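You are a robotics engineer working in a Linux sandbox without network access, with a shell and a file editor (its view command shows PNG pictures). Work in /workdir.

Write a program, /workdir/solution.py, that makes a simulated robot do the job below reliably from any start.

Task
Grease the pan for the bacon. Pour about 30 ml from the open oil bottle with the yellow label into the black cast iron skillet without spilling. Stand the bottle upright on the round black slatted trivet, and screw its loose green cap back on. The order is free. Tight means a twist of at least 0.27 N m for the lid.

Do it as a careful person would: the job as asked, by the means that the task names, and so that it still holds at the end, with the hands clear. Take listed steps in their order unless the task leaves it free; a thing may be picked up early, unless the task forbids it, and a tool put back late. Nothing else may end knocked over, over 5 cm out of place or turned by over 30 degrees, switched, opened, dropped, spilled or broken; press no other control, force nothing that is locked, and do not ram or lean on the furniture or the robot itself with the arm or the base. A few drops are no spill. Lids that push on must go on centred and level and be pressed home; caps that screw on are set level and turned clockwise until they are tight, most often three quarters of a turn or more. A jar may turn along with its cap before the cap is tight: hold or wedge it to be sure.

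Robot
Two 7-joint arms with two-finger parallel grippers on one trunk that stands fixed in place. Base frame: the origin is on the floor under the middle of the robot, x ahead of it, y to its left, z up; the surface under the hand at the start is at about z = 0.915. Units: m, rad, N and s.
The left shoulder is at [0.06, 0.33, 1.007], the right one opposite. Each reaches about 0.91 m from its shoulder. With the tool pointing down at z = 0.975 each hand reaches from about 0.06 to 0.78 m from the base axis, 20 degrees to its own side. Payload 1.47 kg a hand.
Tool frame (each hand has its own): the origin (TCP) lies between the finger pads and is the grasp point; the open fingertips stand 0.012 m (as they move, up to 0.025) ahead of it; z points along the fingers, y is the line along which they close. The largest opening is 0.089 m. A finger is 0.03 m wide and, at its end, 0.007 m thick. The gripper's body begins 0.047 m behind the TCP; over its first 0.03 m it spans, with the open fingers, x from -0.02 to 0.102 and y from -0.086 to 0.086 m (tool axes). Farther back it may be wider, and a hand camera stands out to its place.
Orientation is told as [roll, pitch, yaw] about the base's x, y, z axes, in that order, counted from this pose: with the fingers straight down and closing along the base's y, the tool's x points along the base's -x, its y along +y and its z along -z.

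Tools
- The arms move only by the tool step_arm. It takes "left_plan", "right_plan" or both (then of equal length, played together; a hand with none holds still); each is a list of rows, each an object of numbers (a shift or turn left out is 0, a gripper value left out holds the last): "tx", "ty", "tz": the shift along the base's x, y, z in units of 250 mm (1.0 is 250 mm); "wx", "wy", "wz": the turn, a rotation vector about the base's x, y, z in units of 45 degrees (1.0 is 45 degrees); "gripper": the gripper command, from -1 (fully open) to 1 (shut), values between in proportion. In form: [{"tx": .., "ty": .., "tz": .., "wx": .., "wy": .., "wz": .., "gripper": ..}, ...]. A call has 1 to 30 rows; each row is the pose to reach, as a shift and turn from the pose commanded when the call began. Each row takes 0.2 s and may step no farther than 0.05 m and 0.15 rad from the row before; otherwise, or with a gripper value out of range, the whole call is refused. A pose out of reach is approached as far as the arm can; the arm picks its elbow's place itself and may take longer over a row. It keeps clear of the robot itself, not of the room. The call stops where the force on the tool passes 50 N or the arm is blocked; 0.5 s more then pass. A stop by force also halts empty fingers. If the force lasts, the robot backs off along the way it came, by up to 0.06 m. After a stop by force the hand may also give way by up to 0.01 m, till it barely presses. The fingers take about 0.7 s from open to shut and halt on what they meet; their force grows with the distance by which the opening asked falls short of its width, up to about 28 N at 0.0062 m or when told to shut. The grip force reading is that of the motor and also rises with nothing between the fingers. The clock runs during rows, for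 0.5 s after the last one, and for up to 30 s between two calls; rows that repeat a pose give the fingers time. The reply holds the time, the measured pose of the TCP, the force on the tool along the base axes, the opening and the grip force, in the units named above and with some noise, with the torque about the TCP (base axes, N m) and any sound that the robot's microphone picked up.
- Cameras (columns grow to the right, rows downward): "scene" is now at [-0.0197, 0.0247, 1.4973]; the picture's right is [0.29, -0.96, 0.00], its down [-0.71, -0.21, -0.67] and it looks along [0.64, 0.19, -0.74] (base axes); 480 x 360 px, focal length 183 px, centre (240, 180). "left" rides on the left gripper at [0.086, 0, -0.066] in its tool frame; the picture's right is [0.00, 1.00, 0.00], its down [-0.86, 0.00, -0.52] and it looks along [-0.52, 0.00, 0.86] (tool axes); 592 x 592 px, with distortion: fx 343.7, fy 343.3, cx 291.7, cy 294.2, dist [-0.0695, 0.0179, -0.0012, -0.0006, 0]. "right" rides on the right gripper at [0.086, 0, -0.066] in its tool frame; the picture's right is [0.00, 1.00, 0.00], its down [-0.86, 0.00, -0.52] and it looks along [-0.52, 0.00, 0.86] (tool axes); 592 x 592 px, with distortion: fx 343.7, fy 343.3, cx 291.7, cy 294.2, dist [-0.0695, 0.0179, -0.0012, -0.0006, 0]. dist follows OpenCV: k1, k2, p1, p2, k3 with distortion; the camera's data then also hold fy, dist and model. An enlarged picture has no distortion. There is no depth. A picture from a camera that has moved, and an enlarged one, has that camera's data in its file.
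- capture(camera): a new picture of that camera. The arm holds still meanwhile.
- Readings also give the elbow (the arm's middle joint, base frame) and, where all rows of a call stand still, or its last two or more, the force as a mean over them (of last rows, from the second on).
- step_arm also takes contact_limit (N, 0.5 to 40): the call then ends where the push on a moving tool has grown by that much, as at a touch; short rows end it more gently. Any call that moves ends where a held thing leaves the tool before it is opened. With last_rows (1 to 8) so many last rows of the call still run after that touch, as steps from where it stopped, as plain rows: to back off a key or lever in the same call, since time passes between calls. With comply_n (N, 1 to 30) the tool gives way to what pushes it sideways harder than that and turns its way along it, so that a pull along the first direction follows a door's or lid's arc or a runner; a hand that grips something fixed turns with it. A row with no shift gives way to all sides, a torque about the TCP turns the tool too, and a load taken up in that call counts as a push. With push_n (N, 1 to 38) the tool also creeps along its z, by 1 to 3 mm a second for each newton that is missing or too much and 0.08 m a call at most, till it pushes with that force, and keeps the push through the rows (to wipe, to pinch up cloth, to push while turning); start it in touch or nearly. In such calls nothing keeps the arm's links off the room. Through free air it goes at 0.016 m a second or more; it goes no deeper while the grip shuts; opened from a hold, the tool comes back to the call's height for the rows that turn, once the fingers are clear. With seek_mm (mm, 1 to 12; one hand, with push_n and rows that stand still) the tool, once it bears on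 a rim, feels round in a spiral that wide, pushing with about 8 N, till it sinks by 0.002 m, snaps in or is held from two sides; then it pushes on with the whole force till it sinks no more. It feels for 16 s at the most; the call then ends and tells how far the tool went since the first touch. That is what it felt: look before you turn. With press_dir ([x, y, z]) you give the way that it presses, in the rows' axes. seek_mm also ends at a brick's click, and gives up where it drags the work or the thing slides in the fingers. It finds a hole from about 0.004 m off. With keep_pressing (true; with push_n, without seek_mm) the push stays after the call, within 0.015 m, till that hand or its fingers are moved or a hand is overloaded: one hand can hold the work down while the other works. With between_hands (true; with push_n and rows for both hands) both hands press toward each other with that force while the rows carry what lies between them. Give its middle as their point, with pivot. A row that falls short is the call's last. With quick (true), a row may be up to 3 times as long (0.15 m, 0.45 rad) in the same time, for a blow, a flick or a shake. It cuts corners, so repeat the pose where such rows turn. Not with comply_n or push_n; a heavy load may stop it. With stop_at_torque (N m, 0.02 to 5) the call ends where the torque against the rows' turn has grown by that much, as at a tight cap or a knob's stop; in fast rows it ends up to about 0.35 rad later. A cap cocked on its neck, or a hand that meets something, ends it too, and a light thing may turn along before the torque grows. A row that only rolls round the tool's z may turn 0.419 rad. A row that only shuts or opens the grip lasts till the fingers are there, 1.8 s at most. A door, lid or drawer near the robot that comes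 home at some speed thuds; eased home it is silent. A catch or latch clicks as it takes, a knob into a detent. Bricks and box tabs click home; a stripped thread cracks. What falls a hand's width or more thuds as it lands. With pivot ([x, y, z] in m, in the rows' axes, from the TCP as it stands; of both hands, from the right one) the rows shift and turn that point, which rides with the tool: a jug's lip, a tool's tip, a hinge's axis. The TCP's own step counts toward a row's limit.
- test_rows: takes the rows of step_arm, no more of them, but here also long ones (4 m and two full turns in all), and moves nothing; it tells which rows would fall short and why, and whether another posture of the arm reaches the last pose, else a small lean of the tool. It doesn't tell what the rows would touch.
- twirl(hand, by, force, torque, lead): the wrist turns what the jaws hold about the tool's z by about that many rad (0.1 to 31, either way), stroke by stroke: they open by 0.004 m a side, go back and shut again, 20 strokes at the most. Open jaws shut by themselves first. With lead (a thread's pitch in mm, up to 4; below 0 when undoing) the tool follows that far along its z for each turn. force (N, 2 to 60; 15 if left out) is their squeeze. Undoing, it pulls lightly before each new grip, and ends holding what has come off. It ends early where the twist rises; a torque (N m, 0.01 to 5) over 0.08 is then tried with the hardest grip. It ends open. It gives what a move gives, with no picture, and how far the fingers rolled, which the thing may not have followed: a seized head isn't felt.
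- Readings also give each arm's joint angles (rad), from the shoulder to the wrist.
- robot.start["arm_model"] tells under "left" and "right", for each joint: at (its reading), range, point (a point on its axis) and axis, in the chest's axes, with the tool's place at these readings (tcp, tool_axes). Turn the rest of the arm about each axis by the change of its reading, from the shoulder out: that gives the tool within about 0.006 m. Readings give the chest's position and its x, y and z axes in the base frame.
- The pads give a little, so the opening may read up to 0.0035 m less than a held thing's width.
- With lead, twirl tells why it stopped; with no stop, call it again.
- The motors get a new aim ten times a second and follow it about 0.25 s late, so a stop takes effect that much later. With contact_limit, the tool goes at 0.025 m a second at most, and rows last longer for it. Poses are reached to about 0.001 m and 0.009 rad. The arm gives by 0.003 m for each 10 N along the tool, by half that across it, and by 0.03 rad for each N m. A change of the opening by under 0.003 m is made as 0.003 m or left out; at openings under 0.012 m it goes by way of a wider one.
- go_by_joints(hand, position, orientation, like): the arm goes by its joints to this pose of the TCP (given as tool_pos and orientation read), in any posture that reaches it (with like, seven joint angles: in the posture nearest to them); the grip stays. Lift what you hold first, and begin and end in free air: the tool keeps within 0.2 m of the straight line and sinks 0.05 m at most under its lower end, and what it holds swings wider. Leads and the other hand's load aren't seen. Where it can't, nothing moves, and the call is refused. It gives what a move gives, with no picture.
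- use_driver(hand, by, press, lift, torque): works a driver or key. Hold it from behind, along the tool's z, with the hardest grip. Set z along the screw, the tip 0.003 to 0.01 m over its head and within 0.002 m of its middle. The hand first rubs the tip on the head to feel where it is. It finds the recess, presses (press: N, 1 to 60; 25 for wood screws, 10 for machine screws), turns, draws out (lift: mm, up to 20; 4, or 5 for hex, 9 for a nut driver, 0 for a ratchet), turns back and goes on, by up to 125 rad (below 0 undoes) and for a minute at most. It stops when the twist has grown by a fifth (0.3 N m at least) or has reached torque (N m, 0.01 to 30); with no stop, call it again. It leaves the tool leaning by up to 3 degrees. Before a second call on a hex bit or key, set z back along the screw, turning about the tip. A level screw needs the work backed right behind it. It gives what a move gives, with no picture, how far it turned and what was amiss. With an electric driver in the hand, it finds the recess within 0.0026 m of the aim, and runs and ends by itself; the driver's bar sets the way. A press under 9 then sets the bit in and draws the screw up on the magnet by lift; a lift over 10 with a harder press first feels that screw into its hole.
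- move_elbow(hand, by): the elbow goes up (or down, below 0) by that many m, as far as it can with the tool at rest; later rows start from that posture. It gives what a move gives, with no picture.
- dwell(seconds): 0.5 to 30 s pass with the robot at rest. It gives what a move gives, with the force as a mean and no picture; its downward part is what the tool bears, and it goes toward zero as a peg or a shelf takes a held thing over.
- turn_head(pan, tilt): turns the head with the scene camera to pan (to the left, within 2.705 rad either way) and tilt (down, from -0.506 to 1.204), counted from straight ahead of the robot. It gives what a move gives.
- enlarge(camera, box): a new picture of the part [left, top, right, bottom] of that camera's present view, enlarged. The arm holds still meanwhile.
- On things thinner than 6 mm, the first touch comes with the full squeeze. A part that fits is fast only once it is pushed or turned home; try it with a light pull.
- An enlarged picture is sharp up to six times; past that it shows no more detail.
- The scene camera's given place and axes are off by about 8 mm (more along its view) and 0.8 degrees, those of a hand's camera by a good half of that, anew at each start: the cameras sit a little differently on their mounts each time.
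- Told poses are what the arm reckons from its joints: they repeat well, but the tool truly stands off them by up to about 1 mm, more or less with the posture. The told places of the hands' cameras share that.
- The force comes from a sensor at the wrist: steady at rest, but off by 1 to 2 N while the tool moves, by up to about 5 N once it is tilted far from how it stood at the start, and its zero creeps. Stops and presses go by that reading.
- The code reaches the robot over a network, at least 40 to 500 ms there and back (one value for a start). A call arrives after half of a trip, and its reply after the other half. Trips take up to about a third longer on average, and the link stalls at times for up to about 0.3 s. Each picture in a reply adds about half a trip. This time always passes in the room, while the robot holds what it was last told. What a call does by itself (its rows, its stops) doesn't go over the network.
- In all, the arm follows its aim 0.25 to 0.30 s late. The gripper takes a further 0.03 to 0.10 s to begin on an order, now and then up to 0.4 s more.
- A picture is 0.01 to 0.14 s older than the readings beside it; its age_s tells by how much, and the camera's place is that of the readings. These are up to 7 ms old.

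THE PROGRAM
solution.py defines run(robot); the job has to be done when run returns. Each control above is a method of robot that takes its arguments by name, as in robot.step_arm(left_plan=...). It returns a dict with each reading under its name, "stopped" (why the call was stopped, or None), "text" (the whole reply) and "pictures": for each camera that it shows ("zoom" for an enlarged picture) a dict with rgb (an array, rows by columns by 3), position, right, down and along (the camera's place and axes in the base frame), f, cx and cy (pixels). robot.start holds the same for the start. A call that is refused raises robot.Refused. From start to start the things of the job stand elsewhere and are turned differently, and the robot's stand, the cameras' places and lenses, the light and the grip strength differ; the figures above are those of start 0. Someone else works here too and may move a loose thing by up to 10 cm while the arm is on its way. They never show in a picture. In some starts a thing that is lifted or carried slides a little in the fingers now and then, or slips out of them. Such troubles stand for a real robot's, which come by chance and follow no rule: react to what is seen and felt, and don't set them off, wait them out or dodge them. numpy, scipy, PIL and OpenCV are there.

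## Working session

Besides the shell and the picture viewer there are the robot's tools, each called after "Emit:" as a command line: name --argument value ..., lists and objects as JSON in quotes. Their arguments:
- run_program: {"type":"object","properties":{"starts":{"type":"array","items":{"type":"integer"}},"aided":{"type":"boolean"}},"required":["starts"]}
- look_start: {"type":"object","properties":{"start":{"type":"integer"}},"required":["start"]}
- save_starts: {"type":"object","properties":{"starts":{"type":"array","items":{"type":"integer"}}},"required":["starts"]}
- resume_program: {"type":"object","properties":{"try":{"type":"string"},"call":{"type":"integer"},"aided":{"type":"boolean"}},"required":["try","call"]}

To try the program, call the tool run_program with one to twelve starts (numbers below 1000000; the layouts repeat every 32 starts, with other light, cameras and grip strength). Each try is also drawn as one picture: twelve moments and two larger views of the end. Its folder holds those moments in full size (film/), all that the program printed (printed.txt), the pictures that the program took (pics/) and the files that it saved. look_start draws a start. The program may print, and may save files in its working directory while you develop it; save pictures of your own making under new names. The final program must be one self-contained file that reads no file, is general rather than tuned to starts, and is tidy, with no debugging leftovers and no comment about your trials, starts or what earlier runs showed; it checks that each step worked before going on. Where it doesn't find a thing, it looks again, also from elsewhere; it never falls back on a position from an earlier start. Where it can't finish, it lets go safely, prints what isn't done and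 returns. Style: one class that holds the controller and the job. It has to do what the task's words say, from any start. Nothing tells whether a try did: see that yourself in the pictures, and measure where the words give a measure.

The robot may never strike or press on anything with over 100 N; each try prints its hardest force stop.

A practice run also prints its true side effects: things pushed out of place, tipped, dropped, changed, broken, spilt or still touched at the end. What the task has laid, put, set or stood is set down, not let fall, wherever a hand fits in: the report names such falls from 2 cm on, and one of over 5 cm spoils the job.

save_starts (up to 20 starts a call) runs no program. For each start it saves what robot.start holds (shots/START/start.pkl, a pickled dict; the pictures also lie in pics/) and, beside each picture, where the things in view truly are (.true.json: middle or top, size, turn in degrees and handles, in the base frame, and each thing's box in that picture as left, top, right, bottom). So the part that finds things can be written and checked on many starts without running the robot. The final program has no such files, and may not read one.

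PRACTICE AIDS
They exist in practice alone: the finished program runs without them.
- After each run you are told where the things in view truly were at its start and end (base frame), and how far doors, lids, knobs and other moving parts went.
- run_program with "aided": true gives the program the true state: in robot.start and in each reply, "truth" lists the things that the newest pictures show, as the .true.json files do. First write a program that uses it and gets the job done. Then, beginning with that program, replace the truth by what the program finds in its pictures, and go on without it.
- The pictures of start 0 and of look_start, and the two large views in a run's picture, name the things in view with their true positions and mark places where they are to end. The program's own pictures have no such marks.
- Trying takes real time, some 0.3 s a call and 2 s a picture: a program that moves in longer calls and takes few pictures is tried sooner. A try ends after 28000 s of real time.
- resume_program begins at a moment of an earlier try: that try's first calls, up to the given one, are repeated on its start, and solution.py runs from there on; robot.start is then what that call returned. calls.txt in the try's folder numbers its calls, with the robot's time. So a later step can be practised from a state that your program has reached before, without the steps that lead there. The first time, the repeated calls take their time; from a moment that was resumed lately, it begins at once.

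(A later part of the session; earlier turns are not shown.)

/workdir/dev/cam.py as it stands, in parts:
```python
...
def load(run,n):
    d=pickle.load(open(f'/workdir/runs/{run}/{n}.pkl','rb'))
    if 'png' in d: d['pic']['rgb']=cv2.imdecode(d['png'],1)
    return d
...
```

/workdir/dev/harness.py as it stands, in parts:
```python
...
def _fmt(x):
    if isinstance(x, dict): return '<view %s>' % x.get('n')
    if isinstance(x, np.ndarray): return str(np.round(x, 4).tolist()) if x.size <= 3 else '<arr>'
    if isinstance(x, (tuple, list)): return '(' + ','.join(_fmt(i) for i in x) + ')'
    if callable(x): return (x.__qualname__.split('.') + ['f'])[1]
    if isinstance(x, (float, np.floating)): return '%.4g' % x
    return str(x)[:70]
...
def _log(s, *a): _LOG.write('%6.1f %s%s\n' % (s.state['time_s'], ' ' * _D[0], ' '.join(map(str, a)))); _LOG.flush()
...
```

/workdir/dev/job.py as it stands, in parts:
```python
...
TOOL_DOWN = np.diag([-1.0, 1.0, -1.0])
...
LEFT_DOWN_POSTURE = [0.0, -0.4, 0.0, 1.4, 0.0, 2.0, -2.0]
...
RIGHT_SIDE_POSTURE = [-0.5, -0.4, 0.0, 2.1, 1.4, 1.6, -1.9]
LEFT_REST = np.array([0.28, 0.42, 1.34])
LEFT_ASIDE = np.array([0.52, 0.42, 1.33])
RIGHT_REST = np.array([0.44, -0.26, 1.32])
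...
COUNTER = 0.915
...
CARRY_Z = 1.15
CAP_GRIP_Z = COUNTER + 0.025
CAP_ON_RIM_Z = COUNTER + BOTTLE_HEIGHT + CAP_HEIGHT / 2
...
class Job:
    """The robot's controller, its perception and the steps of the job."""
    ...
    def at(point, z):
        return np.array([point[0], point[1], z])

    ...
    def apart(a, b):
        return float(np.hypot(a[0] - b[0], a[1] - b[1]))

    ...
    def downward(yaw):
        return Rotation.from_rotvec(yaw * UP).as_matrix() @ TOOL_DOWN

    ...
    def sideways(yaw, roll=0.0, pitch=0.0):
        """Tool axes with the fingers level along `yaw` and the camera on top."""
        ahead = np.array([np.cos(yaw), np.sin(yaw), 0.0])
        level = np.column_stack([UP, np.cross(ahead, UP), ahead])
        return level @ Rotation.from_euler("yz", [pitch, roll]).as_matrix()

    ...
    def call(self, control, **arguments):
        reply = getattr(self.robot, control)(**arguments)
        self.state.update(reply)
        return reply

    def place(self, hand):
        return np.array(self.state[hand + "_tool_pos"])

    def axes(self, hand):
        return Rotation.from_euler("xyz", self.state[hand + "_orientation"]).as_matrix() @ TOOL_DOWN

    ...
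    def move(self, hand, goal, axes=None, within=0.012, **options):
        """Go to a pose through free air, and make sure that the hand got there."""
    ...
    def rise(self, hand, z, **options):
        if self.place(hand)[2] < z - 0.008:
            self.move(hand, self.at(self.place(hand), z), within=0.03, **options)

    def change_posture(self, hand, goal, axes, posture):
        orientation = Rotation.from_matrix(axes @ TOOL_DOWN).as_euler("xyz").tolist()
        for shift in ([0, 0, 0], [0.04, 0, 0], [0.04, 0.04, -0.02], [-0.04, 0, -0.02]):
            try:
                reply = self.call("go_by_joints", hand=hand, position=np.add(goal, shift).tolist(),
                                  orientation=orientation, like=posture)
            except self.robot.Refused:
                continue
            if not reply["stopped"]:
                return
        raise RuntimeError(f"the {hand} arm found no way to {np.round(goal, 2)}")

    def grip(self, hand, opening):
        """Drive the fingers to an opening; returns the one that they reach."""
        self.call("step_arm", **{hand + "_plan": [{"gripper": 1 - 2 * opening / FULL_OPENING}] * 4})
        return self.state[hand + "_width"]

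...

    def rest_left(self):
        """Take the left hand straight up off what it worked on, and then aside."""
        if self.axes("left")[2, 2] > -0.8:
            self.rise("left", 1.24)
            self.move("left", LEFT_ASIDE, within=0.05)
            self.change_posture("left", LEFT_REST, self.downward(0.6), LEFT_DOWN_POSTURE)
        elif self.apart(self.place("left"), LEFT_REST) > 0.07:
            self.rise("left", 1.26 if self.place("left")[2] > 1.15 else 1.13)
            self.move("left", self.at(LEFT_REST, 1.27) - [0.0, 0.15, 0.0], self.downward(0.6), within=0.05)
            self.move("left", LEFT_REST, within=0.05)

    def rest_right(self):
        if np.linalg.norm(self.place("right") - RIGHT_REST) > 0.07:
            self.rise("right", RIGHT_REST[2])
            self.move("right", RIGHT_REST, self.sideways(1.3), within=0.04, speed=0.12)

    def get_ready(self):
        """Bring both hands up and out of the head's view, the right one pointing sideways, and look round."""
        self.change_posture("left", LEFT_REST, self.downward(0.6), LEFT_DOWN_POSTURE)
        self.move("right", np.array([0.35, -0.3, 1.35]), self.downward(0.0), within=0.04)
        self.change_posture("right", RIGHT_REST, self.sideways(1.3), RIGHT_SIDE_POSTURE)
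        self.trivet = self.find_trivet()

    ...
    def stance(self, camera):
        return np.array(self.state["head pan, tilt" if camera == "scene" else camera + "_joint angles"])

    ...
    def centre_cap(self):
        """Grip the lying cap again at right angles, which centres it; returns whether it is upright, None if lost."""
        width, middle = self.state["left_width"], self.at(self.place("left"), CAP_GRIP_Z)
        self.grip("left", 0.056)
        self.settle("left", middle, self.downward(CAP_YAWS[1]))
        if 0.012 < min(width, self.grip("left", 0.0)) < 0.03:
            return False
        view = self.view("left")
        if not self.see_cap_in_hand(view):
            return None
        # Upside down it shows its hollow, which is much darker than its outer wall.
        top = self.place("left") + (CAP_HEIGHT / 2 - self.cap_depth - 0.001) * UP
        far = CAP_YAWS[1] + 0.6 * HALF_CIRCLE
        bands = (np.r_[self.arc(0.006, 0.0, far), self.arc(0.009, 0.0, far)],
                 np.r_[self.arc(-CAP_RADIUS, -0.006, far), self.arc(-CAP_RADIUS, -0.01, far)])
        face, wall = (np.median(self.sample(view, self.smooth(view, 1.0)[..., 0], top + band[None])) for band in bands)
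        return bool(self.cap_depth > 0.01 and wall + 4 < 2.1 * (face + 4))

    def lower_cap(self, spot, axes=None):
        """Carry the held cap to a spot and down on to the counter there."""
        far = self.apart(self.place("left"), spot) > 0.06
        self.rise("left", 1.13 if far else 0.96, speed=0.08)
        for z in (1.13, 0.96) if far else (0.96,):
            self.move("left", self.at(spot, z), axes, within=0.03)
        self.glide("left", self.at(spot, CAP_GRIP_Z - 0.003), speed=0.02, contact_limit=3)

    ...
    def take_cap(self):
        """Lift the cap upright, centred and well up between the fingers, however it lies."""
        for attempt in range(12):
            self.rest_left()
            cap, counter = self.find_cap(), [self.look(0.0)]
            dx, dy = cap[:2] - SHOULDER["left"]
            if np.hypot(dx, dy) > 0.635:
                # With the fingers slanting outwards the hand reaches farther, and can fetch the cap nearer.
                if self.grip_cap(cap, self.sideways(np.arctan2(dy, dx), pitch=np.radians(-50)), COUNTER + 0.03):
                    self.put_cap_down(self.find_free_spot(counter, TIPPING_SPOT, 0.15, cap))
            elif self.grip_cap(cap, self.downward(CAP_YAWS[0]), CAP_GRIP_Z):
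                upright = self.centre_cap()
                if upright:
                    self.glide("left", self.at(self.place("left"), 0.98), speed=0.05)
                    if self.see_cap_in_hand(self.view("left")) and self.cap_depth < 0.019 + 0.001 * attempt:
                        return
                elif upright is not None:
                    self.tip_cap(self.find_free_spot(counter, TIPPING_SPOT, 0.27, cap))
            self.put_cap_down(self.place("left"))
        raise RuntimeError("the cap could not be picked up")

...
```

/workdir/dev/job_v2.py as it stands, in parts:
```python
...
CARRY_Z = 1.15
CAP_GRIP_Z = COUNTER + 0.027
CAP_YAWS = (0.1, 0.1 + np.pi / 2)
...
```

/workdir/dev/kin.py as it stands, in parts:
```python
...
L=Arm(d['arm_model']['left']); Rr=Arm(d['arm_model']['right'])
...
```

```bash
cd /workdir/dev; cat > ff.py <<'EOF'
from cam import *
import glob,sys
for a in sys.argv[1:]:
  o=[]
  for r in sorted(glob.glob('/workdir/runs/%s_*'%a)):
    prev=None
    for f in sorted(glob.glob(r+'/v*.pkl')):
        d=pickle.load(open(f,'rb')); st=d['st']
        if d['camera']!='left': continue
        if 0.03<st['left_width']<0.042 and st['left_tool_pos'][2]<0.945 and prev is not None:
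            o.append('%.4f:%.1f'%(st['left_tool_pos'][2],st['left_wrist_force'][2]-prev['left_wrist_force'][2]))
        prev=st
  print(a,' '.join(o))
EOF
python ff.py 025 026; cd ..; for s in 1 16 30 2; do echo == $s; awk '$1>40' runs/028_start$s/trace.txt | grep "FORCED\|TRUE lid\|centre_cap\|tip_cap\|CALL\|grip_cap\|find_free" | grep -v "changed by as much" | cut -c1-150 | sed 's/  */ /g' | head -42; done
```

```text
025 0.9422:0.0 0.9418:0.2 0.9421:-0.1 0.9414:0.5 0.9418:0.0 0.9417:0.1 0.9413:0.1 0.9422:0.4 0.9418:0.1 0.9422:0.1 0.9420:0.2 0.9424:-0.1 0.9419:-0.2 0.9419:-0.3 0.9419:-0.3 0.9417:-0.2 0.9419:0.1 0.9424:0.4 0.9417:0.0 0.9420:0.3 0.9422:0.2 0.9421:0.4 0.9426:0.2 0.9421:0.2 0.9422:0.2
026 0.9401:-0.3 0.9404:0.0 0.9408:0.2 0.9399:0.0 0.9400:0.1 0.9406:2.4 0.9407:0.2 0.9402:0.3 0.9400:-0.2 0.9401:0.2 0.9403:0.5
== 1
 43.9 find_free_spot (<generator object Job.views at 0x7fdb4f81e420>) -> [0.41, 0.1, 0.915]
 62.7 grip_cap ([0.4107, 0.025, 0.924],<arr>,0.94) -> True
 70.8 centre_cap () -> True
 73.0 TRUE lid [0.41, 0.021, 0.963] -91.0 0 in hand [0.0, -0.0001, 0.017]
 79.7 CALL 43 step_arm [0.4205, -0.3604, 1.1499] [0.4202, 0.1205, 1.135] ['heard: thud']
 81.7 FORCED DROP
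 88.7 find_free_spot (<generator object Job.views at 0x7fdb4f81e180>) -> [0.41, 0.1, 0.915]
 97.8 TRUE lid [0.423, 0.069, 0.924] -92.0 0 
 108.3 grip_cap ([0.4236, 0.0748, 0.924],<arr>,0.94) -> True
 117.9 TRUE lid [0.423, 0.071, 0.924] -93.0 0 in hand [0.0005, 0.0, 0.0153]
 117.9 centre_cap () -> True
 120.2 TRUE lid [0.423, 0.07, 0.965] -92.0 0 in hand [0.0013, 0.0004, 0.0154]
 126.5 CALL 70 step_arm [0.4199, -0.3596, 1.1534] [0.4195, 0.1196, 1.1066] ['heard: thud']
 128.6 FORCED DROP
 136.6 TRUE lid [0.423, 0.015, 0.924] 93.0 180 
 136.6 find_free_spot (<generator object Job.views at 0x7fdb4f81e7a0>) -> [0.41, 0.1, 0.915]
 156.3 grip_cap ([0.4236, 0.0192, 0.924],<arr>,0.94) -> True
 164.4 TRUE lid [0.424, 0.026, 0.924] 94.0 180 in hand [-0.0101, 0.0004, 0.0172]
 164.4 centre_cap () -> None
 196.6 grip_cap ([0.4267, 0.0301, 0.924],<arr>,0.94) -> True
 205.0 TRUE lid [0.424, 0.036, 0.924] 95.0 180 in hand [-0.0097, 0.0001, 0.0166]
 205.0 centre_cap () -> None
 237.2 grip_cap ([0.4243, 0.04, 0.924],<arr>,0.94) -> True
 245.8 centre_cap () -> False
 245.8 find_free_spot ((<view 41>),[0.43, -0.05],0.27,[0.4243, 0.04, 0.924]) -> [0.395, 0.02, 0.915]
 264.3 CALL 142 step_arm [0.4197, -0.3612, 1.1532] [0.3982, 0.0134, 0.9679] ['the left forearm leant on something, up to 49 N', 'hardest press of 
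 267.1 CALL 143 step_arm [0.4198, -0.3608, 1.1533] [0.3984, 0.0137, 1.24] ['the left forearm leant on something, up to 15 N', 'hardest press of ba
 271.2 CALL 144 step_arm [0.4198, -0.3608, 1.1533] [0.5195, 0.42, 1.3294] ['hardest press of base, trunk or arm so far: 48 N', 'stops so far: 1']
 273.7 CALL 149 step_arm [0.4198, -0.3608, 1.1533] [0.5209, 0.4199, 1.3302] ['hardest press of base, trunk or arm so far: 48 N', 'stops so far: 1']
 273.7 TRUE lid [0.523, 0.401, 1.322] 66.0 94 in hand [0.002, -0.0001, 0.0206]
 276.7 CALL 155 step_arm [0.42, -0.3597, 1.153] [0.5208, 0.4199, 1.3302] ['hardest press of base, trunk or arm so far: 48 N', 'stops so far: 1']
 276.7 find_free_spot (<generator object Job.views at 0x7fdb4f81e180>) -> [0.41, 0.1, 0.915]
 282.6 CALL 158 step_arm [0.4095, 0.0999, 1.1526] [0.5208, 0.4201, 1.3301] ['hardest press of base, trunk or arm so far: 48 N', 'stops so far: 1']
 285.1 CALL 160 step_arm [0.4096, 0.0996, 1.062] [0.5208, 0.4201, 1.3301] ['hardest press of base, trunk or arm so far: 48 N', 'stops so far: 1']
 289.8 CALL 162 dwell [0.4103, 0.1002, 1.0205] [0.5208, 0.4201, 1.3301] ['hardest press of base, trunk or arm so far: 48 N', 'stops so far: 1']
 291.0 CALL 163 step_arm [0.4104, 0.1, 1.0204] [0.5207, 0.42, 1.3302] ['hardest press of base, trunk or arm so far: 48 N', 'stops so far: 1']
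 292.4 CALL 164 dwell [0.4104, 0.0998, 1.0203] [0.5206, 0.42, 1.3302] ['hardest press of base, trunk or arm so far: 48 N', 'stops so far: 1']
 295.0 CALL 165 step_arm [0.4105, 0.0996, 1.02] [0.5207, 0.42, 1.3302] ['hardest press of base, trunk or arm so far: 48 N', 'stops so far: 1']
 297.5 CALL 166 step_arm [0.3936, 0.0112, 1.0189] [0.5206, 0.4199, 1.3302] ['hardest press of base, trunk or arm so far: 48 N', 'stops so far: 1']
 300.5 CALL 167 step_arm [0.3946, 0.0114, 1.3197] [0.5207, 0.42, 1.3302] ['hardest press of base, trunk or arm so far: 48 N', 'stops so far: 1']
 303.8 CALL 168 step_arm [0.4401, -0.2604, 1.3204] [0.5207, 0.42, 1.3302] ['hardest press of base, trunk or arm so far: 48 N', 'stops so far: 1']
 305.1 CALL 169 step_arm [0.4397, -0.2598, 1.3204] [0.5197, 0.4198, 1.3303] ['hardest press of base, trunk or arm so far: 48 N', 'stops so far: 1'
== 16
 46.9 find_free_spot (<generator object Job.views at 0x7f70a344e420>) -> [0.41, 0.1, 0.915]
 65.9 grip_cap ([0.3073, 0.0194, 0.924],<arr>,0.94) -> True
 74.3 centre_cap () -> True
 76.4 TRUE lid [0.31, 0.019, 0.964] -90.0 0 in hand [-0.0007, -0.0002, 0.0159]
 82.9 CALL 45 step_arm [0.4203, -0.3605, 1.1499] [0.4199, 0.1199, 1.2475] ['heard: thud, thud']
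 85.0 FORCED DROP
 93.2 TRUE lid [0.418, 0.024, 0.924] 86.0 180 
 93.2 find_free_spot (<generator object Job.views at 0x7f70a344e180>) -> [0.41, 0.1, 0.915]
 112.7 grip_cap ([0.4166, 0.0218, 0.924],<arr>,0.94) -> True
 121.1 TRUE lid [0.42, 0.023, 0.924] 86.0 180 in hand [0.0002, -0.0004, 0.0159]
 121.1 centre_cap () -> False
 121.1 find_free_spot ((<view 22>),[0.43, -0.05],0.27,[0.4166, 0.0218, 0.924]) -> [0.44, 0.01, 0.915]
 147.1 tip_cap ([0.44, 0.01, 0.915]) -> None
 159.6 TRUE lid [0.444, -0.017, 0.933] 6.0 90 
 177.6 grip_cap ([0.4502, -0.0137, 0.924],<arr>,0.94) -> True
 186.1 centre_cap () -> False
 186.1 find_free_spot ((<view 27>),[0.43, -0.05],0.27,[0.4502, -0.0137, 0.924]) -> [0.44, 0.01, 0.915]
 211.4 tip_cap ([0.44, 0.01, 0.915]) -> None
 223.9 TRUE lid [0.439, 0.003, 0.924] -100.0 0 
 241.2 grip_cap ([0.4376, 0.0015, 0.924],<arr>,0.94) -> True
 249.6 centre_cap () -> True
 251.9 TRUE lid [0.438, 0.003, 0.965] -100.0 0 in hand [-0.0005, -0.0001, 0.016]
 258.5 CALL 127 step_arm [0.4201, -0.3604, 1.1499] [0.4206, 0.1194, 1.2375] ['heard: thud']
 260.8 FORCED DROP
 269.1 TRUE lid [0.432, 0.008, 0.933] -173.0 90 
 269.1 find_free_spot (<generator object Job.views at 0x7f70a344e180>) -> [0.41, 0.1, 0.915]
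 288.9 grip_cap ([0.4302, 0.005, 0.9333],<arr>,0.94) -> True
 297.4 centre_cap () -> False
 297.4 find_free_spot ((<view 40>),[0.43, -0.05],0.27,[0.4302, 0.005, 0.9333]) -> [0.44, 0.01, 0.915]
 328.5 tip_cap ([0.44, 0.01, 0.915]) -> None
 340.3 TRUE lid [0.441, -0.007, 0.924] 35.0 180 
 358.1 grip_cap ([0.4403, -0.0093, 0.924],<arr>,0.94) -> True
 366.4 TRUE lid [0.444, -0.011, 0.924] 122.0 180 in hand [0.0028, -0.0001, 0.0157]
 366.4 centre_cap () -> False
 366.4 find_free_spot ((<view 44>),[0.43, -0.05],0.27,[0.4403, -0.0093, 0.924]) -> [0.44, 0.01, 0.915]
 392.4 tip_cap ([0.44, 0.01, 0.915]) -> None
 404.9 TRUE lid [0.442, -0.017, 0.933] -175.0 90 
 422.9 grip_cap ([0.4471, -0.0141, 0.924],<arr>,0.94) -> True
 431.2 centre_cap () -> False
 431.2 find_free_spot ((<view 49>),[0.43, -0.05],0.27,[0.4471, -0.0141, 0.924]) -> [0.44, 0.01, 0.915]
 459.0 tip_cap ([0.44, 0.01, 0.915]) -> None
 471.6 TRUE lid [0.44, -0.007, 0.924] -109.0 0 
== 30
 43.5 find_free_spot (<generator object Job.views at 0x7efe8351a420>) -> [0.48, 0.145, 0.915]
 63.6 grip_cap ([0.5087, -0.0772, 0.924],<arr>,0.94) -> True
 72.0 centre_cap () -> True
 74.4 TRUE lid [0.51, -0.08, 0.964] -90.0 0 in hand [0.0001, 0.0001, 0.0159]
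 79.6 CALL 42 step_arm [0.4206, -0.3596, 1.1501] [0.4195, 0.1193, 1.1837] ['heard: thud', 'stopped in row 9 (left hand): the held thing left the to
 88.0 find_free_spot (<generator object Job.views at 0x7efe8351a180>) -> [0.48, 0.145, 0.915]
 96.6 TRUE lid [0.445, 0.272, 0.924] 52.0 180 
 106.9 grip_cap ([0.4469, 0.2787, 0.924],<arr>,0.94) -> True
 116.4 centre_cap () -> False
 116.4 find_free_spot ((<view 22>),[0.43, -0.05],0.27,[0.4469, 0.2787, 0.924]) -> [0.485, -0.04, 0.915]
 149.9 tip_cap ([0.485, -0.04, 0.915]) -> None
 162.9 TRUE lid [0.486, -0.066, 0.933] 6.0 90 
 181.3 grip_cap ([0.4915, -0.0623, 0.924],<arr>,0.94) -> True
 189.6 centre_cap () -> False
 189.6 find_free_spot ((<view 27>),[0.43, -0.05],0.27,[0.4915, -0.0623, 0.924]) -> [0.485, -0.04, 0.915]
 218.0 tip_cap ([0.485, -0.04, 0.915]) -> None
 230.7 TRUE lid [0.489, -0.059, 0.924] -37.0 0 
 249.1 grip_cap ([0.4879, -0.0557, 0.924],<arr>,0.94) -> True
 259.9 centre_cap () -> True
 262.1 TRUE lid [0.488, -0.059, 0.963] -37.0 0 in hand [0.0008, 0.0007, 0.0169]
 268.8 CALL 130 step_arm [0.4202, -0.36, 1.1573] [0.4201, 0.1201, 1.1693] ['heard: thud']
 270.9 FORCED DROP
 279.5 TRUE lid [0.426, 0.011, 0.924] 31.0 180 
 279.5 find_free_spot (<generator object Job.views at 0x7efe8351a180>) -> [0.48, 0.145, 0.915]
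 299.6 grip_cap ([0.4243, 0.0141, 0.924],<arr>,0.94) -> True
 307.8 TRUE lid [0.427, 0.018, 0.924] 68.0 180 in hand [-0.0067, -0.0001, 0.0171]
 307.8 centre_cap () -> False
 307.8 find_free_spot ((<view 40>),[0.43, -0.05],0.27,[0.4243, 0.0141, 0.924]) -> [0.485, -0.04, 0.915]
 336.4 tip_cap ([0.485, -0.04, 0.915]) -> None
 349.4 TRUE lid [0.488, -0.063, 0.933] 6.0 90 
 367.8 grip_cap ([0.4934, -0.0579, 0.924],<arr>,0.94) -> True
 376.4 centre_cap () -> False
 376.4 find_free_spot ((<view 45>),[0.43, -0.05],0.27,[0.4934, -0.0579, 0.924]) -> [0.485, -0.04, 0.915]
 402.2 tip_cap ([0.485, -0.04, 0.915]) -> None
 415.0 TRUE lid [0.486, -0.049, 0.924] -58.0 0 
 433.0 grip_cap ([0.4846, -0.0458, 0.924],<arr>,0.94) -> True
 443.8 centre_cap () -> True
 446.1 TRUE lid [0.485, -0.048, 0.952] -59.0 0 in hand [-0.0007, 0.0005, 0.0285]
 460.0 TRUE lid [0.486, -0.049, 0.924] -59.0 0 
 478.1 grip_cap ([0.4835, -0.0458, 0.924],<arr>,0.94) -> True
 489.2 centre_cap () -> True
 491.3 TRUE lid [0.486, -0.049, 0.964] -59.0 0 in hand [0.0006, -0.0001, 0.0166]
== 2
 63.1 find_free_spot (<generator object Job.views at 0x7fd675662340>) -> [0.44, 0.1, 0.915]
 82.3 grip_cap ([0.4656, -0.1234, 0.924],<arr>,0.94) -> True
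 90.7 centre_cap () -> True
 92.7 TRUE lid [0.46, -0.13, 0.963] -90.0 0 in hand [0.0016, 0.0008, 0.0163]
 99.7 CALL 57 step_arm [0.4204, -0.3603, 1.1495] [0.4207, 0.1199, 1.2245] ['heard: thud']
 102.1 FORCED DROP
 109.8 TRUE lid [0.445, -0.202, 0.924] 108.0 180 
 109.8 find_free_spot (<generator object Job.views at 0x7fd6756626c0>) -> [0.44, 0.11, 0.915]
 129.3 grip_cap ([0.4514, -0.1964, 0.924],<arr>,0.945) -> True
 129.3 find_free_spot ((<view 25>),[0.43, -0.05],0.15,[0.4514, -0.1964, 0.924]) -> [0.455, -0.05, 0.915]
 152.0 TRUE lid [0.455, -0.052, 0.924] 108.0 180 
 169.0 grip_cap ([0.4599, -0.0466, 0.924],<arr>,0.94) -> True
 179.8 centre_cap () -> False
 179.8 find_free_spot ((<view 29>),[0.43, -0.05],0.27,[0.4599, -0.0466, 0.924]) -> [0.445, -0.085, 0.915]
 205.3 tip_cap ([0.445, -0.085, 0.915]) -> None
 218.2 TRUE lid [0.45, -0.113, 0.933] -174.0 90 
 236.2 grip_cap ([0.4638, -0.1042, 0.924],<arr>,0.94) -> True
 244.5 centre_cap () -> False
 244.5 find_free_spot ((<view 34>),[0.43, -0.05],0.27,[0.4638, -0.1042, 0.924]) -> [0.445, -0.085, 0.915]
 271.6 tip_cap ([0.445, -0.085, 0.915]) -> None
 285.9 TRUE lid [0.446, -0.101, 0.924] -95.0 0 
 303.8 grip_cap ([0.4514, -0.0939, 0.924],<arr>,0.94) -> True
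 314.2 centre_cap () -> True
 316.4 TRUE lid [0.446, -0.1, 0.964] -95.0 0 in hand [0.0017, 0.0015, 0.0159]
 323.1 CALL 164 step_arm [0.4199, -0.3602, 1.1502] [0.4207, 0.12, 1.1757] ['heard: thud']
 325.1 FORCED DROP
 333.4 find_free_spot (<generator object Job.views at 0x7fd675662340>) -> [0.44, 0.11, 0.915]
 341.5 TRUE lid [0.42, 0.129, 0.924] 67.0 180 
 351.2 grip_cap ([0.424, 0.1334, 0.924],<arr>,0.94) -> True
 361.8 TRUE lid [0.422, 0.13, 0.924] 68.0 180 in hand [0.0008, 0.001, 0.0166]
 361.8 centre_cap () -> False
 361.8 find_free_spot ((<view 47>),[0.43, -0.05],0.27,[0.424, 0.1334, 0.924]) -> [0.445, -0.085, 0.915]
 393.2 tip_cap ([0.445, -0.085, 0.915]) -> None
 406.0 TRUE lid [0.446, -0.114, 0.933] 6.0 90 
 424.0 grip_cap ([0.4599, -0.106, 0.924],<arr>,0.94) -> True
 434.5 centre_cap () -> False
 434.5 find_free_spot ((<view 52>),[0.43, -0.05],0.27,[0.4599, -0.106, 0.924]) -> [0.445, -0.085, 0.915]
 460.2 tip_cap ([0.445, -0.085, 0.915]) -> None
 473.0 TRUE lid [0.447, -0.102, 0.924] -48.0 0 
 491.1 grip_cap ([0.4517, -0.096, 0.924],<arr>,0.94) -> True
 500.9 centre_cap () -> True
 502.9 TRUE lid [0.447, -0.102, 0.964] -48.0 0 in hand [0.0007, 0.0011, 0.0163]
```

```bash
cd /workdir/dev; python - <<'EOF'
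from cam import *
from kin import *
import glob,re
t=open('/workdir/runs/028_start1/trace.txt').read()
print([l[:420] for l in t.split('\n') if 'leant' in l][0])
for run in ('028_start1','028_start16','028_start30'):
  o=[]
  for f in sorted(glob.glob('/workdir/runs/%s/v*.pkl'%run)):
    d=pickle.load(open(f,'rb')); st=d['st']
    if d['camera']=='left' and st['left_tool_pos'][2]<0.95 or (run=='028_start1' and 270<st['time_s']<275): print(run[-3:],f[-8:-4],st['time_s'],st['left_joint angles'],st['left_elbow'])
print(L.rng)
EOF
grep -n "go_by_joints" ../runs/028_start1/calls.txt | sed -n 3,6p | cut -c1-400; ls ../runs/028_start1/film
```

```text
 264.3     CALL 142 step_arm [0.4197, -0.3612, 1.1532] [0.3982, 0.0134, 0.9679] ['the left forearm leant on something, up to 49 N', 'hardest press of base, trunk or arm so far: 48 N', 'stops so far: 1', 'stopped in row 26 (left hand): the arm was blocked (forearm on something outside); the commanded pose is now the measured one']
rt1 v016 70.8 [0.759, 0.023, -0.037, 2.093, 0.003, 1.028, -0.752] [0.1041, 0.2911, 1.299]
rt1 v025 117.9 [0.998, -0.051, -0.375, 2.176, -0.021, 1.014, -0.841] [0.094, 0.312, 1.302]
rt1 v034 164.4 [1.508, 0.096, -0.82, 2.039, 0.084, 1.038, -0.822] [0.1021, 0.269, 1.2949]
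rt1 v039 205.0 [2.478, -0.262, -1.703, 2.059, -0.297, 1.065, -0.552] [0.1571, 0.3399, 1.2882]
rt1 v044 245.8 [2.466, -0.916, -1.414, 2.014, -0.911, 1.428, -0.126] [0.2701, 0.432, 1.192]
rt1 v045 273.7 [2.096, -1.145, -0.784, 0.771, -0.548, 2.007, -0.834] [0.2181, 0.5289, 1.1619]
t16 v016 74.3 [0.625, -0.206, 0.257, 2.334, 0.063, 1.012, -0.628] [0.0441, 0.3251, 1.304]
t16 v025 121.1 [0.846, 0.038, -0.14, 2.077, 0.002, 1.028, -0.768] [0.107, 0.287, 1.2978]
t16 v034 249.6 [0.794, 0.129, -0.084, 1.965, 0.016, 1.051, -0.773] [0.1259, 0.269, 1.291]
t16 v047 366.4 [0.819, 0.161, -0.101, 1.925, 0.017, 1.054, -0.763] [0.131, 0.2619, 1.288]
t16 v056 500.0 [0.801, 0.148, -0.079, 1.941, 0.017, 1.049, -0.763] [0.129, 0.265, 1.289]
t30 v016 72.0 [0.976, 0.515, -0.312, 1.447, 0.166, 1.208, -0.833] [0.179, 0.184, 1.238]
t30 v025 116.4 [1.114, -0.391, -0.894, 2.358, -0.342, 1.061, -1.037] [0.0609, 0.4209, 1.29]
t30 v034 259.9 [0.977, 0.4, -0.286, 1.611, 0.112, 1.15, -0.805] [0.162, 0.2061, 1.257]
t30 v043 307.8 [1.386, 0.103, -0.691, 2.023, 0.073, 1.04, -0.813] [0.1062, 0.2671, 1.2941]
t30 v052 443.8 [0.97, 0.361, -0.288, 1.669, 0.117, 1.122, -0.827] [0.1571, 0.214, 1.263]
t30 v058 489.2 [1.382, 0.463, -0.798, 1.658, 0.354, 1.164, -0.969] [0.1271, 0.176, 1.253]
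[[-3.0543  3.0543]
 [-2.0246  2.0595]
 [-3.0543  3.0543]
 [-0.0524  3.1591]
 [-3.0543  3.0543]
 [-1.6581  3.1067]
 [-3.0543  3.0543]]
00_0s.png
01_44s.png
02_90s.png
03_133s.png
04_177s.png
05_292s.png
06_348s.png
07_406s.png
08_445s.png
09_497s.png
10_555s.png
11_607s.png
```

View /workdir/runs/028_start1/film.png

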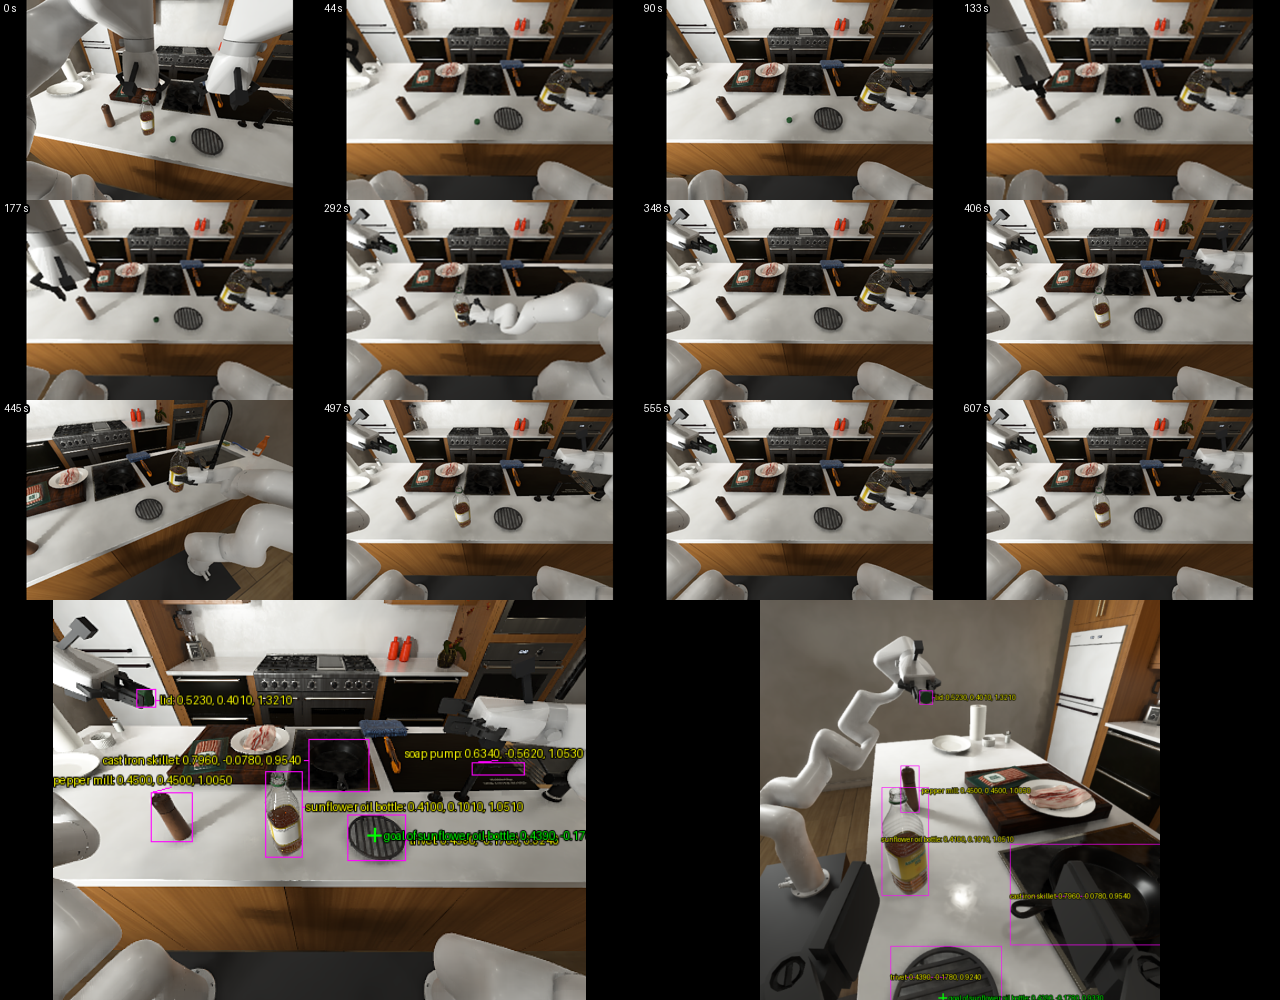

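```bash
cd /workdir/dev; python - <<'EOF'
from cam import *
import glob
for run in ('026_start14','028_start1','025_start2'):
  last=-99
  for f in sorted(glob.glob('/workdir/runs/%s/v*.pkl'%run)):
    d=pickle.load(open(f,'rb')); st=d['st']
    if d['camera']=='right' and st['right_tool_pos'][2]<1.03 and st['time_s']>last+20: last=st['time_s']; print(run,st['time_s'],st['right_tool_pos'],st['right_joint angles'],st['right_elbow'])
EOF
```

```text
026_start14 27.4 [0.4829, 0.2209, 1.0202] [0.103, 0.546, 0.721, 1.845, 1.963, 0.798, -2.581] [0.2408, -0.276, 1.2369]
026_start14 277.6 [0.3941, 0.0152, 1.0201] [-0.279, -0.229, 0.67, 2.663, 2.096, 1.346, -2.503] [0.0442, -0.2909, 1.302]
026_start14 431.2 [0.3946, 0.025, 1.0201] [-0.19, -0.209, 0.621, 2.649, 2.126, 1.297, -2.524] [0.0471, -0.2961, 1.3019]
026_start14 761.0 [0.3587, -0.0954, 1.0196] [-0.101, -0.079, 0.045, 2.56, 1.379, 1.723, -2.498] [0.0889, -0.3311, 1.3029]
026_start14 1121.8 [0.3598, -0.0995, 1.0195] [-0.045, -0.068, -0.021, 2.548, 1.36, 1.73, -2.499] [0.0921, -0.3331, 1.3029]
028_start1 25.0 [0.4364, 0.1029, 1.0206] [-0.117, 0.108, 0.709, 2.347, 2.143, 1.073, -2.606] [0.1351, -0.304, 1.2939]
028_start1 329.1 [0.3953, 0.0207, 1.0195] [-0.155, -0.199, 0.569, 2.649, 2.103, 1.302, -2.522] [0.0499, -0.3, 1.3031]
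028_start1 420.5 [0.3947, 0.0217, 1.0206] [-0.131, -0.201, 0.55, 2.651, 2.112, 1.295, -2.527] [0.049, -0.3009, 1.3028]
028_start1 512.0 [0.3949, 0.0201, 1.0201] [-0.103, -0.199, 0.518, 2.651, 2.098, 1.292, -2.522] [0.0501, -0.3029, 1.3031]
025_start2 24.9 [0.4424, 0.1145, 1.0206] [-0.077, 0.152, 0.689, 2.3, 2.138, 1.044, -2.613] [0.147, -0.3028, 1.2911]
025_start2 370.4 [0.416, 0.1391, 1.0197] [-0.475, 0.347, 1.196, 2.26, 2.039, 0.881, -2.693] [0.1869, -0.3399, 1.276]
025_start2 532.9 [0.4018, -0.0399, 1.0202] [-0.557, -0.197, 0.709, 2.639, 1.833, 1.534, -2.478] [0.0621, -0.291, 1.3019]
025_start2 695.9 [0.4094, 0.1366, 1.0195] [-1.255, -0.36, 1.838, 2.349, 2.286, 1.384, -2.396] [0.0718, -0.2042, 1.276]
```

```bash
cd /workdir; python - <<'EOF'
s=open('dev/job.py').read()
def rep(a,b,cnt=1):
    global s
    assert s.count(a)>=1,a
    s=s.replace(a,b)
def span(a,b,new):
    global s
    i=s.index(a); j=s.index(b,i); s=s[:i]+new+s[j:]
span('    def change_posture(self','    def grip(self','''    def change_posture(self, hand, goal, axes, posture):
        """Go by the joints to near a pose, in a given posture; where the arm finds no such way, go straight."""
        orientation = Rotation.from_matrix(axes @ TOOL_DOWN).as_euler("xyz").tolist()
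        for shift in ([0, 0, 0], [0.04, 0, 0], [0.04, 0.04, -0.02], [-0.04, 0, -0.02]):
            try:
                reply = self.call("go_by_joints", hand=hand, position=np.add(goal, shift).tolist(),
                                  orientation=orientation, like=posture)
            except self.robot.Refused:
                continue
            if not reply["stopped"]:
                return
        self.move(hand, goal, axes, within=0.05)

''')
span('    def rest_left(self):','    def get_ready(self):','''    def rest_left(self):
        """Take the left hand straight up off what it worked on and then aside, with the elbow up again."""
        if self.axes("left")[2, 2] > -0.8:
            self.rise("left", 1.24)
            self.move("left", LEFT_ASIDE, within=0.05)
        elif self.apart(self.place("left"), LEFT_REST) > 0.07:
            self.rise("left", 1.26 if self.place("left")[2] > 1.15 else 1.13)
            self.move("left", self.at(LEFT_REST, 1.27) - [0.0, 0.1, 0.0], within=0.05)
        else:
            return
        self.change_posture("left", LEFT_REST, self.downward(0.6), LEFT_DOWN_POSTURE)

    def rest_right(self):
        """Take the right hand up and aside, and unwind its upper arm if many moves have turned it."""
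        if np.linalg.norm(self.place("right") - RIGHT_REST) > 0.07:
            self.rise("right", RIGHT_REST[2])
            self.move("right", RIGHT_REST, self.sideways(1.3), within=0.04, speed=0.12)
            if abs(self.stance("right")[2]) > 0.8:
                self.change_posture("right", RIGHT_REST, self.sideways(1.3), RIGHT_SIDE_POSTURE)

''')
rep('CAP_GRIP_Z = COUNTER + 0.025','CAP_GRIP_Z = COUNTER + 0.027')
rep('self.cap_depth > 0.01 and','self.cap_depth > 0.011 and')
rep('self.cap_depth < 0.019 + 0.001 * attempt','self.cap_depth < 0.021 + 0.0005 * attempt')
rep('CAP_GRIP_Z - 0.003), speed=0.02, contact_limit=3','CAP_GRIP_Z - 0.005), speed=0.02, contact_limit=3')
open('dev/job.py','w').write(s)
EOF
cd dev; python - <<'EOF'
from cam import *
import glob
for r in sorted(glob.glob('/workdir/runs/026_*')):
    f=sorted(glob.glob(r+'/v*.pkl')); 
    print(r[-7:],pickle.load(open(f[0],'rb'))['st']['right_joint angles'],pickle.load(open(f[-1],'rb'))['st']['right_joint angles'])
EOF
cat > exp_move.py <<'EOF'

# first estimate of each thing is shifted, as if it had been moved after it was seen
def _shifted(name, size):
    f = getattr(Job, name); n = [0]
    def g(s, *a, **k):
        r = f(s, *a, **k); n[0] += 1
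        if n[0] == (2 if name == 'find_cap' else 1):
            ang = np.random.default_rng(int(abs(r[0]) * 1e5)).uniform(0, 6.28)
            r = r + size * np.array([np.cos(ang), np.sin(ang), 0]); _log(s, 'SHIFTED', name, _fmt(r))
        return r
    setattr(Job, name, g)
for _n in ('find_bottle', 'find_cap', 'find_pan', 'find_trivet'): _shifted(_n, 0.09)
_tight = Job.tighten_cap; _T = [0]
def _t(s, neck, least):
    r = _tight(s, neck, least); _T[0] += 1
    return r and _T[0] > 1
Job.tighten_cap = _t
EOF
cd ..; cat dev/job.py dev/harness.py dev/exp_move.py > solution.py
```

```text
start10 [-0.419, -0.403, -0.094, 2.101, 1.504, 1.803, -1.707] [-0.808, -0.421, 0.185, 2.108, 1.597, 1.937, -1.707]
start14 [-0.415, -0.408, -0.096, 2.105, 1.504, 1.794, -1.7] [-0.22, -0.415, -0.239, 2.1, 1.452, 1.728, -1.695]
_start2 [-0.414, -0.408, -0.098, 2.105, 1.501, 1.794, -1.702] [-0.803, -0.414, 0.185, 2.101, 1.595, 1.937, -1.705]
start26 [-0.419, -0.403, -0.094, 2.101, 1.504, 1.803, -1.703] [-0.424, -0.396, -0.091, 2.093, 1.503, 1.808, -1.702]
start29 [-0.415, -0.405, -0.098, 2.103, 1.503, 1.798, -1.7] [-0.471, -0.403, -0.058, 2.101, 1.515, 1.817, -1.7]
_start7 [-0.415, -0.403, -0.098, 2.098, 1.499, 1.801, -1.703] [-0.557, -0.401, 0.005, 2.101, 1.534, 1.852, -1.707]
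```

Emit:
run_program --starts '[11,12,13,15,17,18]' --aided true

```text
start 11: the program ran to its end; ended at 404 s after 196 calls; force stops 0; side effects: none; picture: runs/029_start11/film.png
truly, at the start (base frame, m): sunflower oil bottle middle [0.436, 0.17, 1.051], turned -54.0 degrees; cast iron skillet middle [0.822, 0.05, 0.954], turned 39.0 degrees; trivet top [0.335, -0.084, 0.933], turned 97.0 degrees; trivet middle [0.335, -0.084, 0.924], turned 97.0 degrees; lid middle [0.36, 0.07, 0.924], turned -90.0 degrees
truly, at the end (base frame, m): sunflower oil bottle middle [0.337, -0.062, 1.069], turned -35.0 degrees; cast iron skillet middle [0.822, 0.05, 0.954], turned 39.0 degrees; trivet top [0.335, -0.084, 0.933], turned 97.0 degrees; lid middle [0.337, -0.062, 1.201], turned 67.0 degrees; pepper mill middle [0.4, 0.5, 1.005], turned -90.0 degrees; soap pump middle [0.584, -0.512, 1.053], slid to -0.0 (shut 0.0, open 0.014); disposer button middle [0.578, -0.392, 0.933], slid to -0.0 (shut 0.0, open 0.006); trivet middle [0.335, -0.084, 0.924], turned 97.0 degrees
truly, parts that move: soap pump slides from 0 (shut) to 14 (open) mm: -0 at the start, -0 to -0 on the way, -0 at the end; soap spout collar turns from 0 (shut) to 60 (open) degrees: 0 at the start, 0 to 0 on the way, 0 at the end; disposer button slides from 0 (shut) to 6 (open) mm: -0 at the start, -0 to -0 on the way, -0 at the end
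About 30 ml of oil are in the skillet.
All done.

start 12: the program ran to its end; ended at 376 s after 190 calls; force stops 0; side effects: none; picture: runs/029_start12/film.png
truly, at the start (base frame, m): sunflower oil bottle middle [0.444, 0.152, 1.051], turned -119.0 degrees; cast iron skillet middle [0.765, -0.053, 0.954], turned 175.0 degrees; trivet top [0.418, -0.184, 0.933], turned -116.0 degrees; lid middle [0.31, 0.02, 0.924], turned -90.0 degrees; trivet middle [0.418, -0.184, 0.924], turned -116.0 degrees; pepper mill middle [0.35, 0.45, 1.005], turned -90.0 degrees
truly, at the end (base frame, m): sunflower oil bottle middle [0.414, -0.181, 1.069], turned -102.0 degrees; cast iron skillet middle [0.765, -0.053, 0.954], turned 175.0 degrees; lid middle [0.414, -0.181, 1.201], turned 45.0 degrees; pepper mill middle [0.35, 0.45, 1.005], turned -90.0 degrees; trivet middle [0.418, -0.184, 0.924], turned -116.0 degrees; soap pump middle [0.534, -0.562, 1.053], slid to -0.0 (shut 0.0, open 0.014); disposer button middle [0.528, -0.442, 0.933], slid to -0.0 (shut 0.0, open 0.006)
truly, parts that move: soap pump slides from 0 (shut) to 14 (open) mm: -0 at the start, -0 to -0 on the way, -0 at the end; disposer button slides from 0 (shut) to 6 (open) mm: -0 at the start, -0 to -0 on the way, -0 at the end
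About 29 ml of oil are in the skillet.
All done.

start 13: the program ran to its end; ended at 408 s after 197 calls; force stops 0; side effects: none; picture: runs/029_start13/film.png
truly, at the start (base frame, m): sunflower oil bottle middle [0.454, 0.118, 1.051], turned -116.0 degrees; cast iron skillet middle [0.829, 0.007, 0.954], turned 171.0 degrees; trivet top [0.372, -0.338, 0.933], turned -146.0 degrees; lid middle [0.36, 0.07, 0.924], turned -90.0 degrees; trivet middle [0.372, -0.338, 0.924], turned -146.0 degrees
truly, at the end (base frame, m): sunflower oil bottle middle [0.372, -0.33, 1.069], turned -115.0 degrees; cast iron skillet middle [0.829, 0.007, 0.954], turned 171.0 degrees; lid middle [0.372, -0.33, 1.201], turned 32.0 degrees; pepper mill middle [0.4, 0.5, 1.005], turned -90.0 degrees; soap pump middle [0.584, -0.512, 1.053], slid to -0.0 (shut 0.0, open 0.014); soap spout collar middle [0.584, -0.496, 1.031], turned to 0.0 degrees (shut 0.0, open 60.0); trivet middle [0.372, -0.338, 0.924], turned -146.0 degrees; disposer button middle [0.578, -0.392, 0.933], slid to -0.0 (shut 0.0, open 0.006)
truly, parts that move: soap pump slides from 0 (shut) to 14 (open) mm: -0 at the start, -0 to -0 on the way, -0 at the end; soap spout collar turns from 0 (shut) to 60 (open) degrees: 0 at the start, 0 to 0 on the way, 0 at the end; disposer button slides from 0 (shut) to 6 (open) mm: -0 at the start, -0 to -0 on the way, -0 at the end; hob power key slides from 0 (shut) to 2 (open) mm: -0 at the start, -0 to -0 on the way, -0 at the end; hob minus key slides from 0 (shut) to 2 (open) mm: -0 at the start, -0 to -0 on the way, -0 at the end; hob plus key slides from 0 (shut) to 2 (open) mm: -0 at the start, -0 to -0 on the way, -0 at the end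; small zone key slides from 0 (shut) to 2 (open) mm: -0 at the start, -0 to -0 on the way, -0 at the end; large zone key slides from 0 (shut) to 2 (open) mm: -0 at the start, -0 to -0 on the way, -0 at the end
About 30 ml of oil are in the skillet.
All done.

start 15: the program ran to its end; ended at 366 s after 185 calls; force stops 0; side effects: none; picture: runs/029_start15/film.png
truly, at the start (base frame, m): sunflower oil bottle middle [0.454, 0.316, 1.051], turned 133.0 degrees; cast iron skillet middle [0.75, 0.034, 0.954], turned 179.0 degrees; trivet top [0.357, -0.234, 0.933], turned 21.0 degrees; soap pump middle [0.534, -0.512, 1.053], slid to -0.0 (shut 0.0, open 0.014); soap spout collar middle [0.534, -0.496, 1.031], turned to 0.0 degrees (shut 0.0, open 60.0); trivet middle [0.357, -0.234, 0.924], turned 21.0 degrees; lid middle [0.31, 0.07, 0.924], turned -90.0 degrees; disposer button middle [0.528, -0.392, 0.933], slid to -0.0 (shut 0.0, open 0.006); pepper mill middle [0.35, 0.5, 1.005], turned -90.0 degrees
truly, at the end (base frame, m): sunflower oil bottle middle [0.353, -0.235, 1.069], turned 133.0 degrees; cast iron skillet middle [0.75, 0.034, 0.954], turned 179.0 degrees; lid middle [0.353, -0.235, 1.201], turned 51.0 degrees; pepper mill middle [0.35, 0.5, 1.005], turned -90.0 degrees; soap pump middle [0.534, -0.512, 1.053], slid to -0.0 (shut 0.0, open 0.014); trivet middle [0.357, -0.234, 0.924], turned 21.0 degrees; disposer button middle [0.528, -0.392, 0.933], slid to -0.0 (shut 0.0, open 0.006)
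truly, parts that move: soap pump slides from 0 (shut) to 14 (open) mm: -0 at the start, -0 to -0 on the way, -0 at the end; soap spout collar turns from 0 (shut) to 60 (open) degrees: 0 at the start, 0 to 0 on the way, 0 at the end; disposer button slides from 0 (shut) to 6 (open) mm: -0 at the start, -0 to -0 on the way, -0 at the end; hob minus key slides from 0 (shut) to 2 (open) mm: -0 at the start, -0 to -0 on the way, -0 at the end
About 30 ml of oil are in the skillet.
All done.

start 17: the program ran to its end; ended at 472 s after 189 calls; force stops 0; side effects: none; picture: runs/029_start17/film.png
truly, at the start (base frame, m): sunflower oil bottle middle [0.45, 0.109, 1.051], turned -104.0 degrees; cast iron skillet middle [0.822, 0.05, 0.954], turned 39.0 degrees; trivet top [0.429, -0.289, 0.933], turned -47.0 degrees; lid middle [0.36, 0.07, 0.924], turned -90.0 degrees; trivet middle [0.429, -0.289, 0.924], turned -47.0 degrees
truly, at the end (base frame, m): sunflower oil bottle middle [0.424, -0.281, 1.069], turned -110.0 degrees; cast iron skillet middle [0.822, 0.05, 0.954], turned 39.0 degrees; lid middle [0.424, -0.281, 1.201], turned 14.0 degrees; pepper mill middle [0.4, 0.5, 1.005], turned -90.0 degrees; trivet middle [0.429, -0.289, 0.924], turned -47.0 degrees; soap pump middle [0.584, -0.512, 1.053], slid to -0.0 (shut 0.0, open 0.014); soap spout collar middle [0.584, -0.496, 1.031], turned to 0.0 degrees (shut 0.0, open 60.0)
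truly, parts that move: soap pump slides from 0 (shut) to 14 (open) mm: -0 at the start, -0 to -0 on the way, -0 at the end; soap spout collar turns from 0 (shut) to 60 (open) degrees: 0 at the start, 0 to 0 on the way, 0 at the end; disposer button slides from 0 (shut) to 6 (open) mm: -0 at the start, -0 to -0 on the way, -0 at the end
About 31 ml of oil are in the skillet.
All done.

start 18: the program ran to its end; ended at 457 s after 200 calls; force stops 1, the hardest at 50 N; side effects: none; picture: runs/029_start18/film.png
truly, at the start (base frame, m): sunflower oil bottle middle [0.475, 0.059, 1.051], turned -134.0 degrees; cast iron skillet middle [0.822, -0.05, 0.954], turned 39.0 degrees; trivet top [0.37, -0.232, 0.933], turned -114.0 degrees; trivet middle [0.37, -0.232, 0.924], turned -114.0 degrees; lid middle [0.36, -0.03, 0.924], turned -90.0 degrees; pepper mill middle [0.4, 0.4, 1.005], turned -90.0 degrees
truly, at the end (base frame, m): sunflower oil bottle middle [0.365, -0.229, 1.069], turned -98.0 degrees; cast iron skillet middle [0.822, -0.05, 0.954], turned 39.0 degrees; lid middle [0.365, -0.229, 1.201], turned 37.0 degrees; pepper mill middle [0.4, 0.4, 1.005], turned -90.0 degrees; trivet middle [0.37, -0.232, 0.924], turned -114.0 degrees
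truly, parts that move: disposer button slides from 0 (shut) to 6 (open) mm: -0 at the start, -0 to -0 on the way, -0 at the end; soap spout collar turns from 0 (shut) to 60 (open) degrees: 0 at the start, 0 to 0 on the way, 0 at the end; soap pump slides from 0 (shut) to 14 (open) mm: -0 at the start, -0 to -0 on the way, -0 at the end
About 29 ml of oil are in the skillet.
All done.
```

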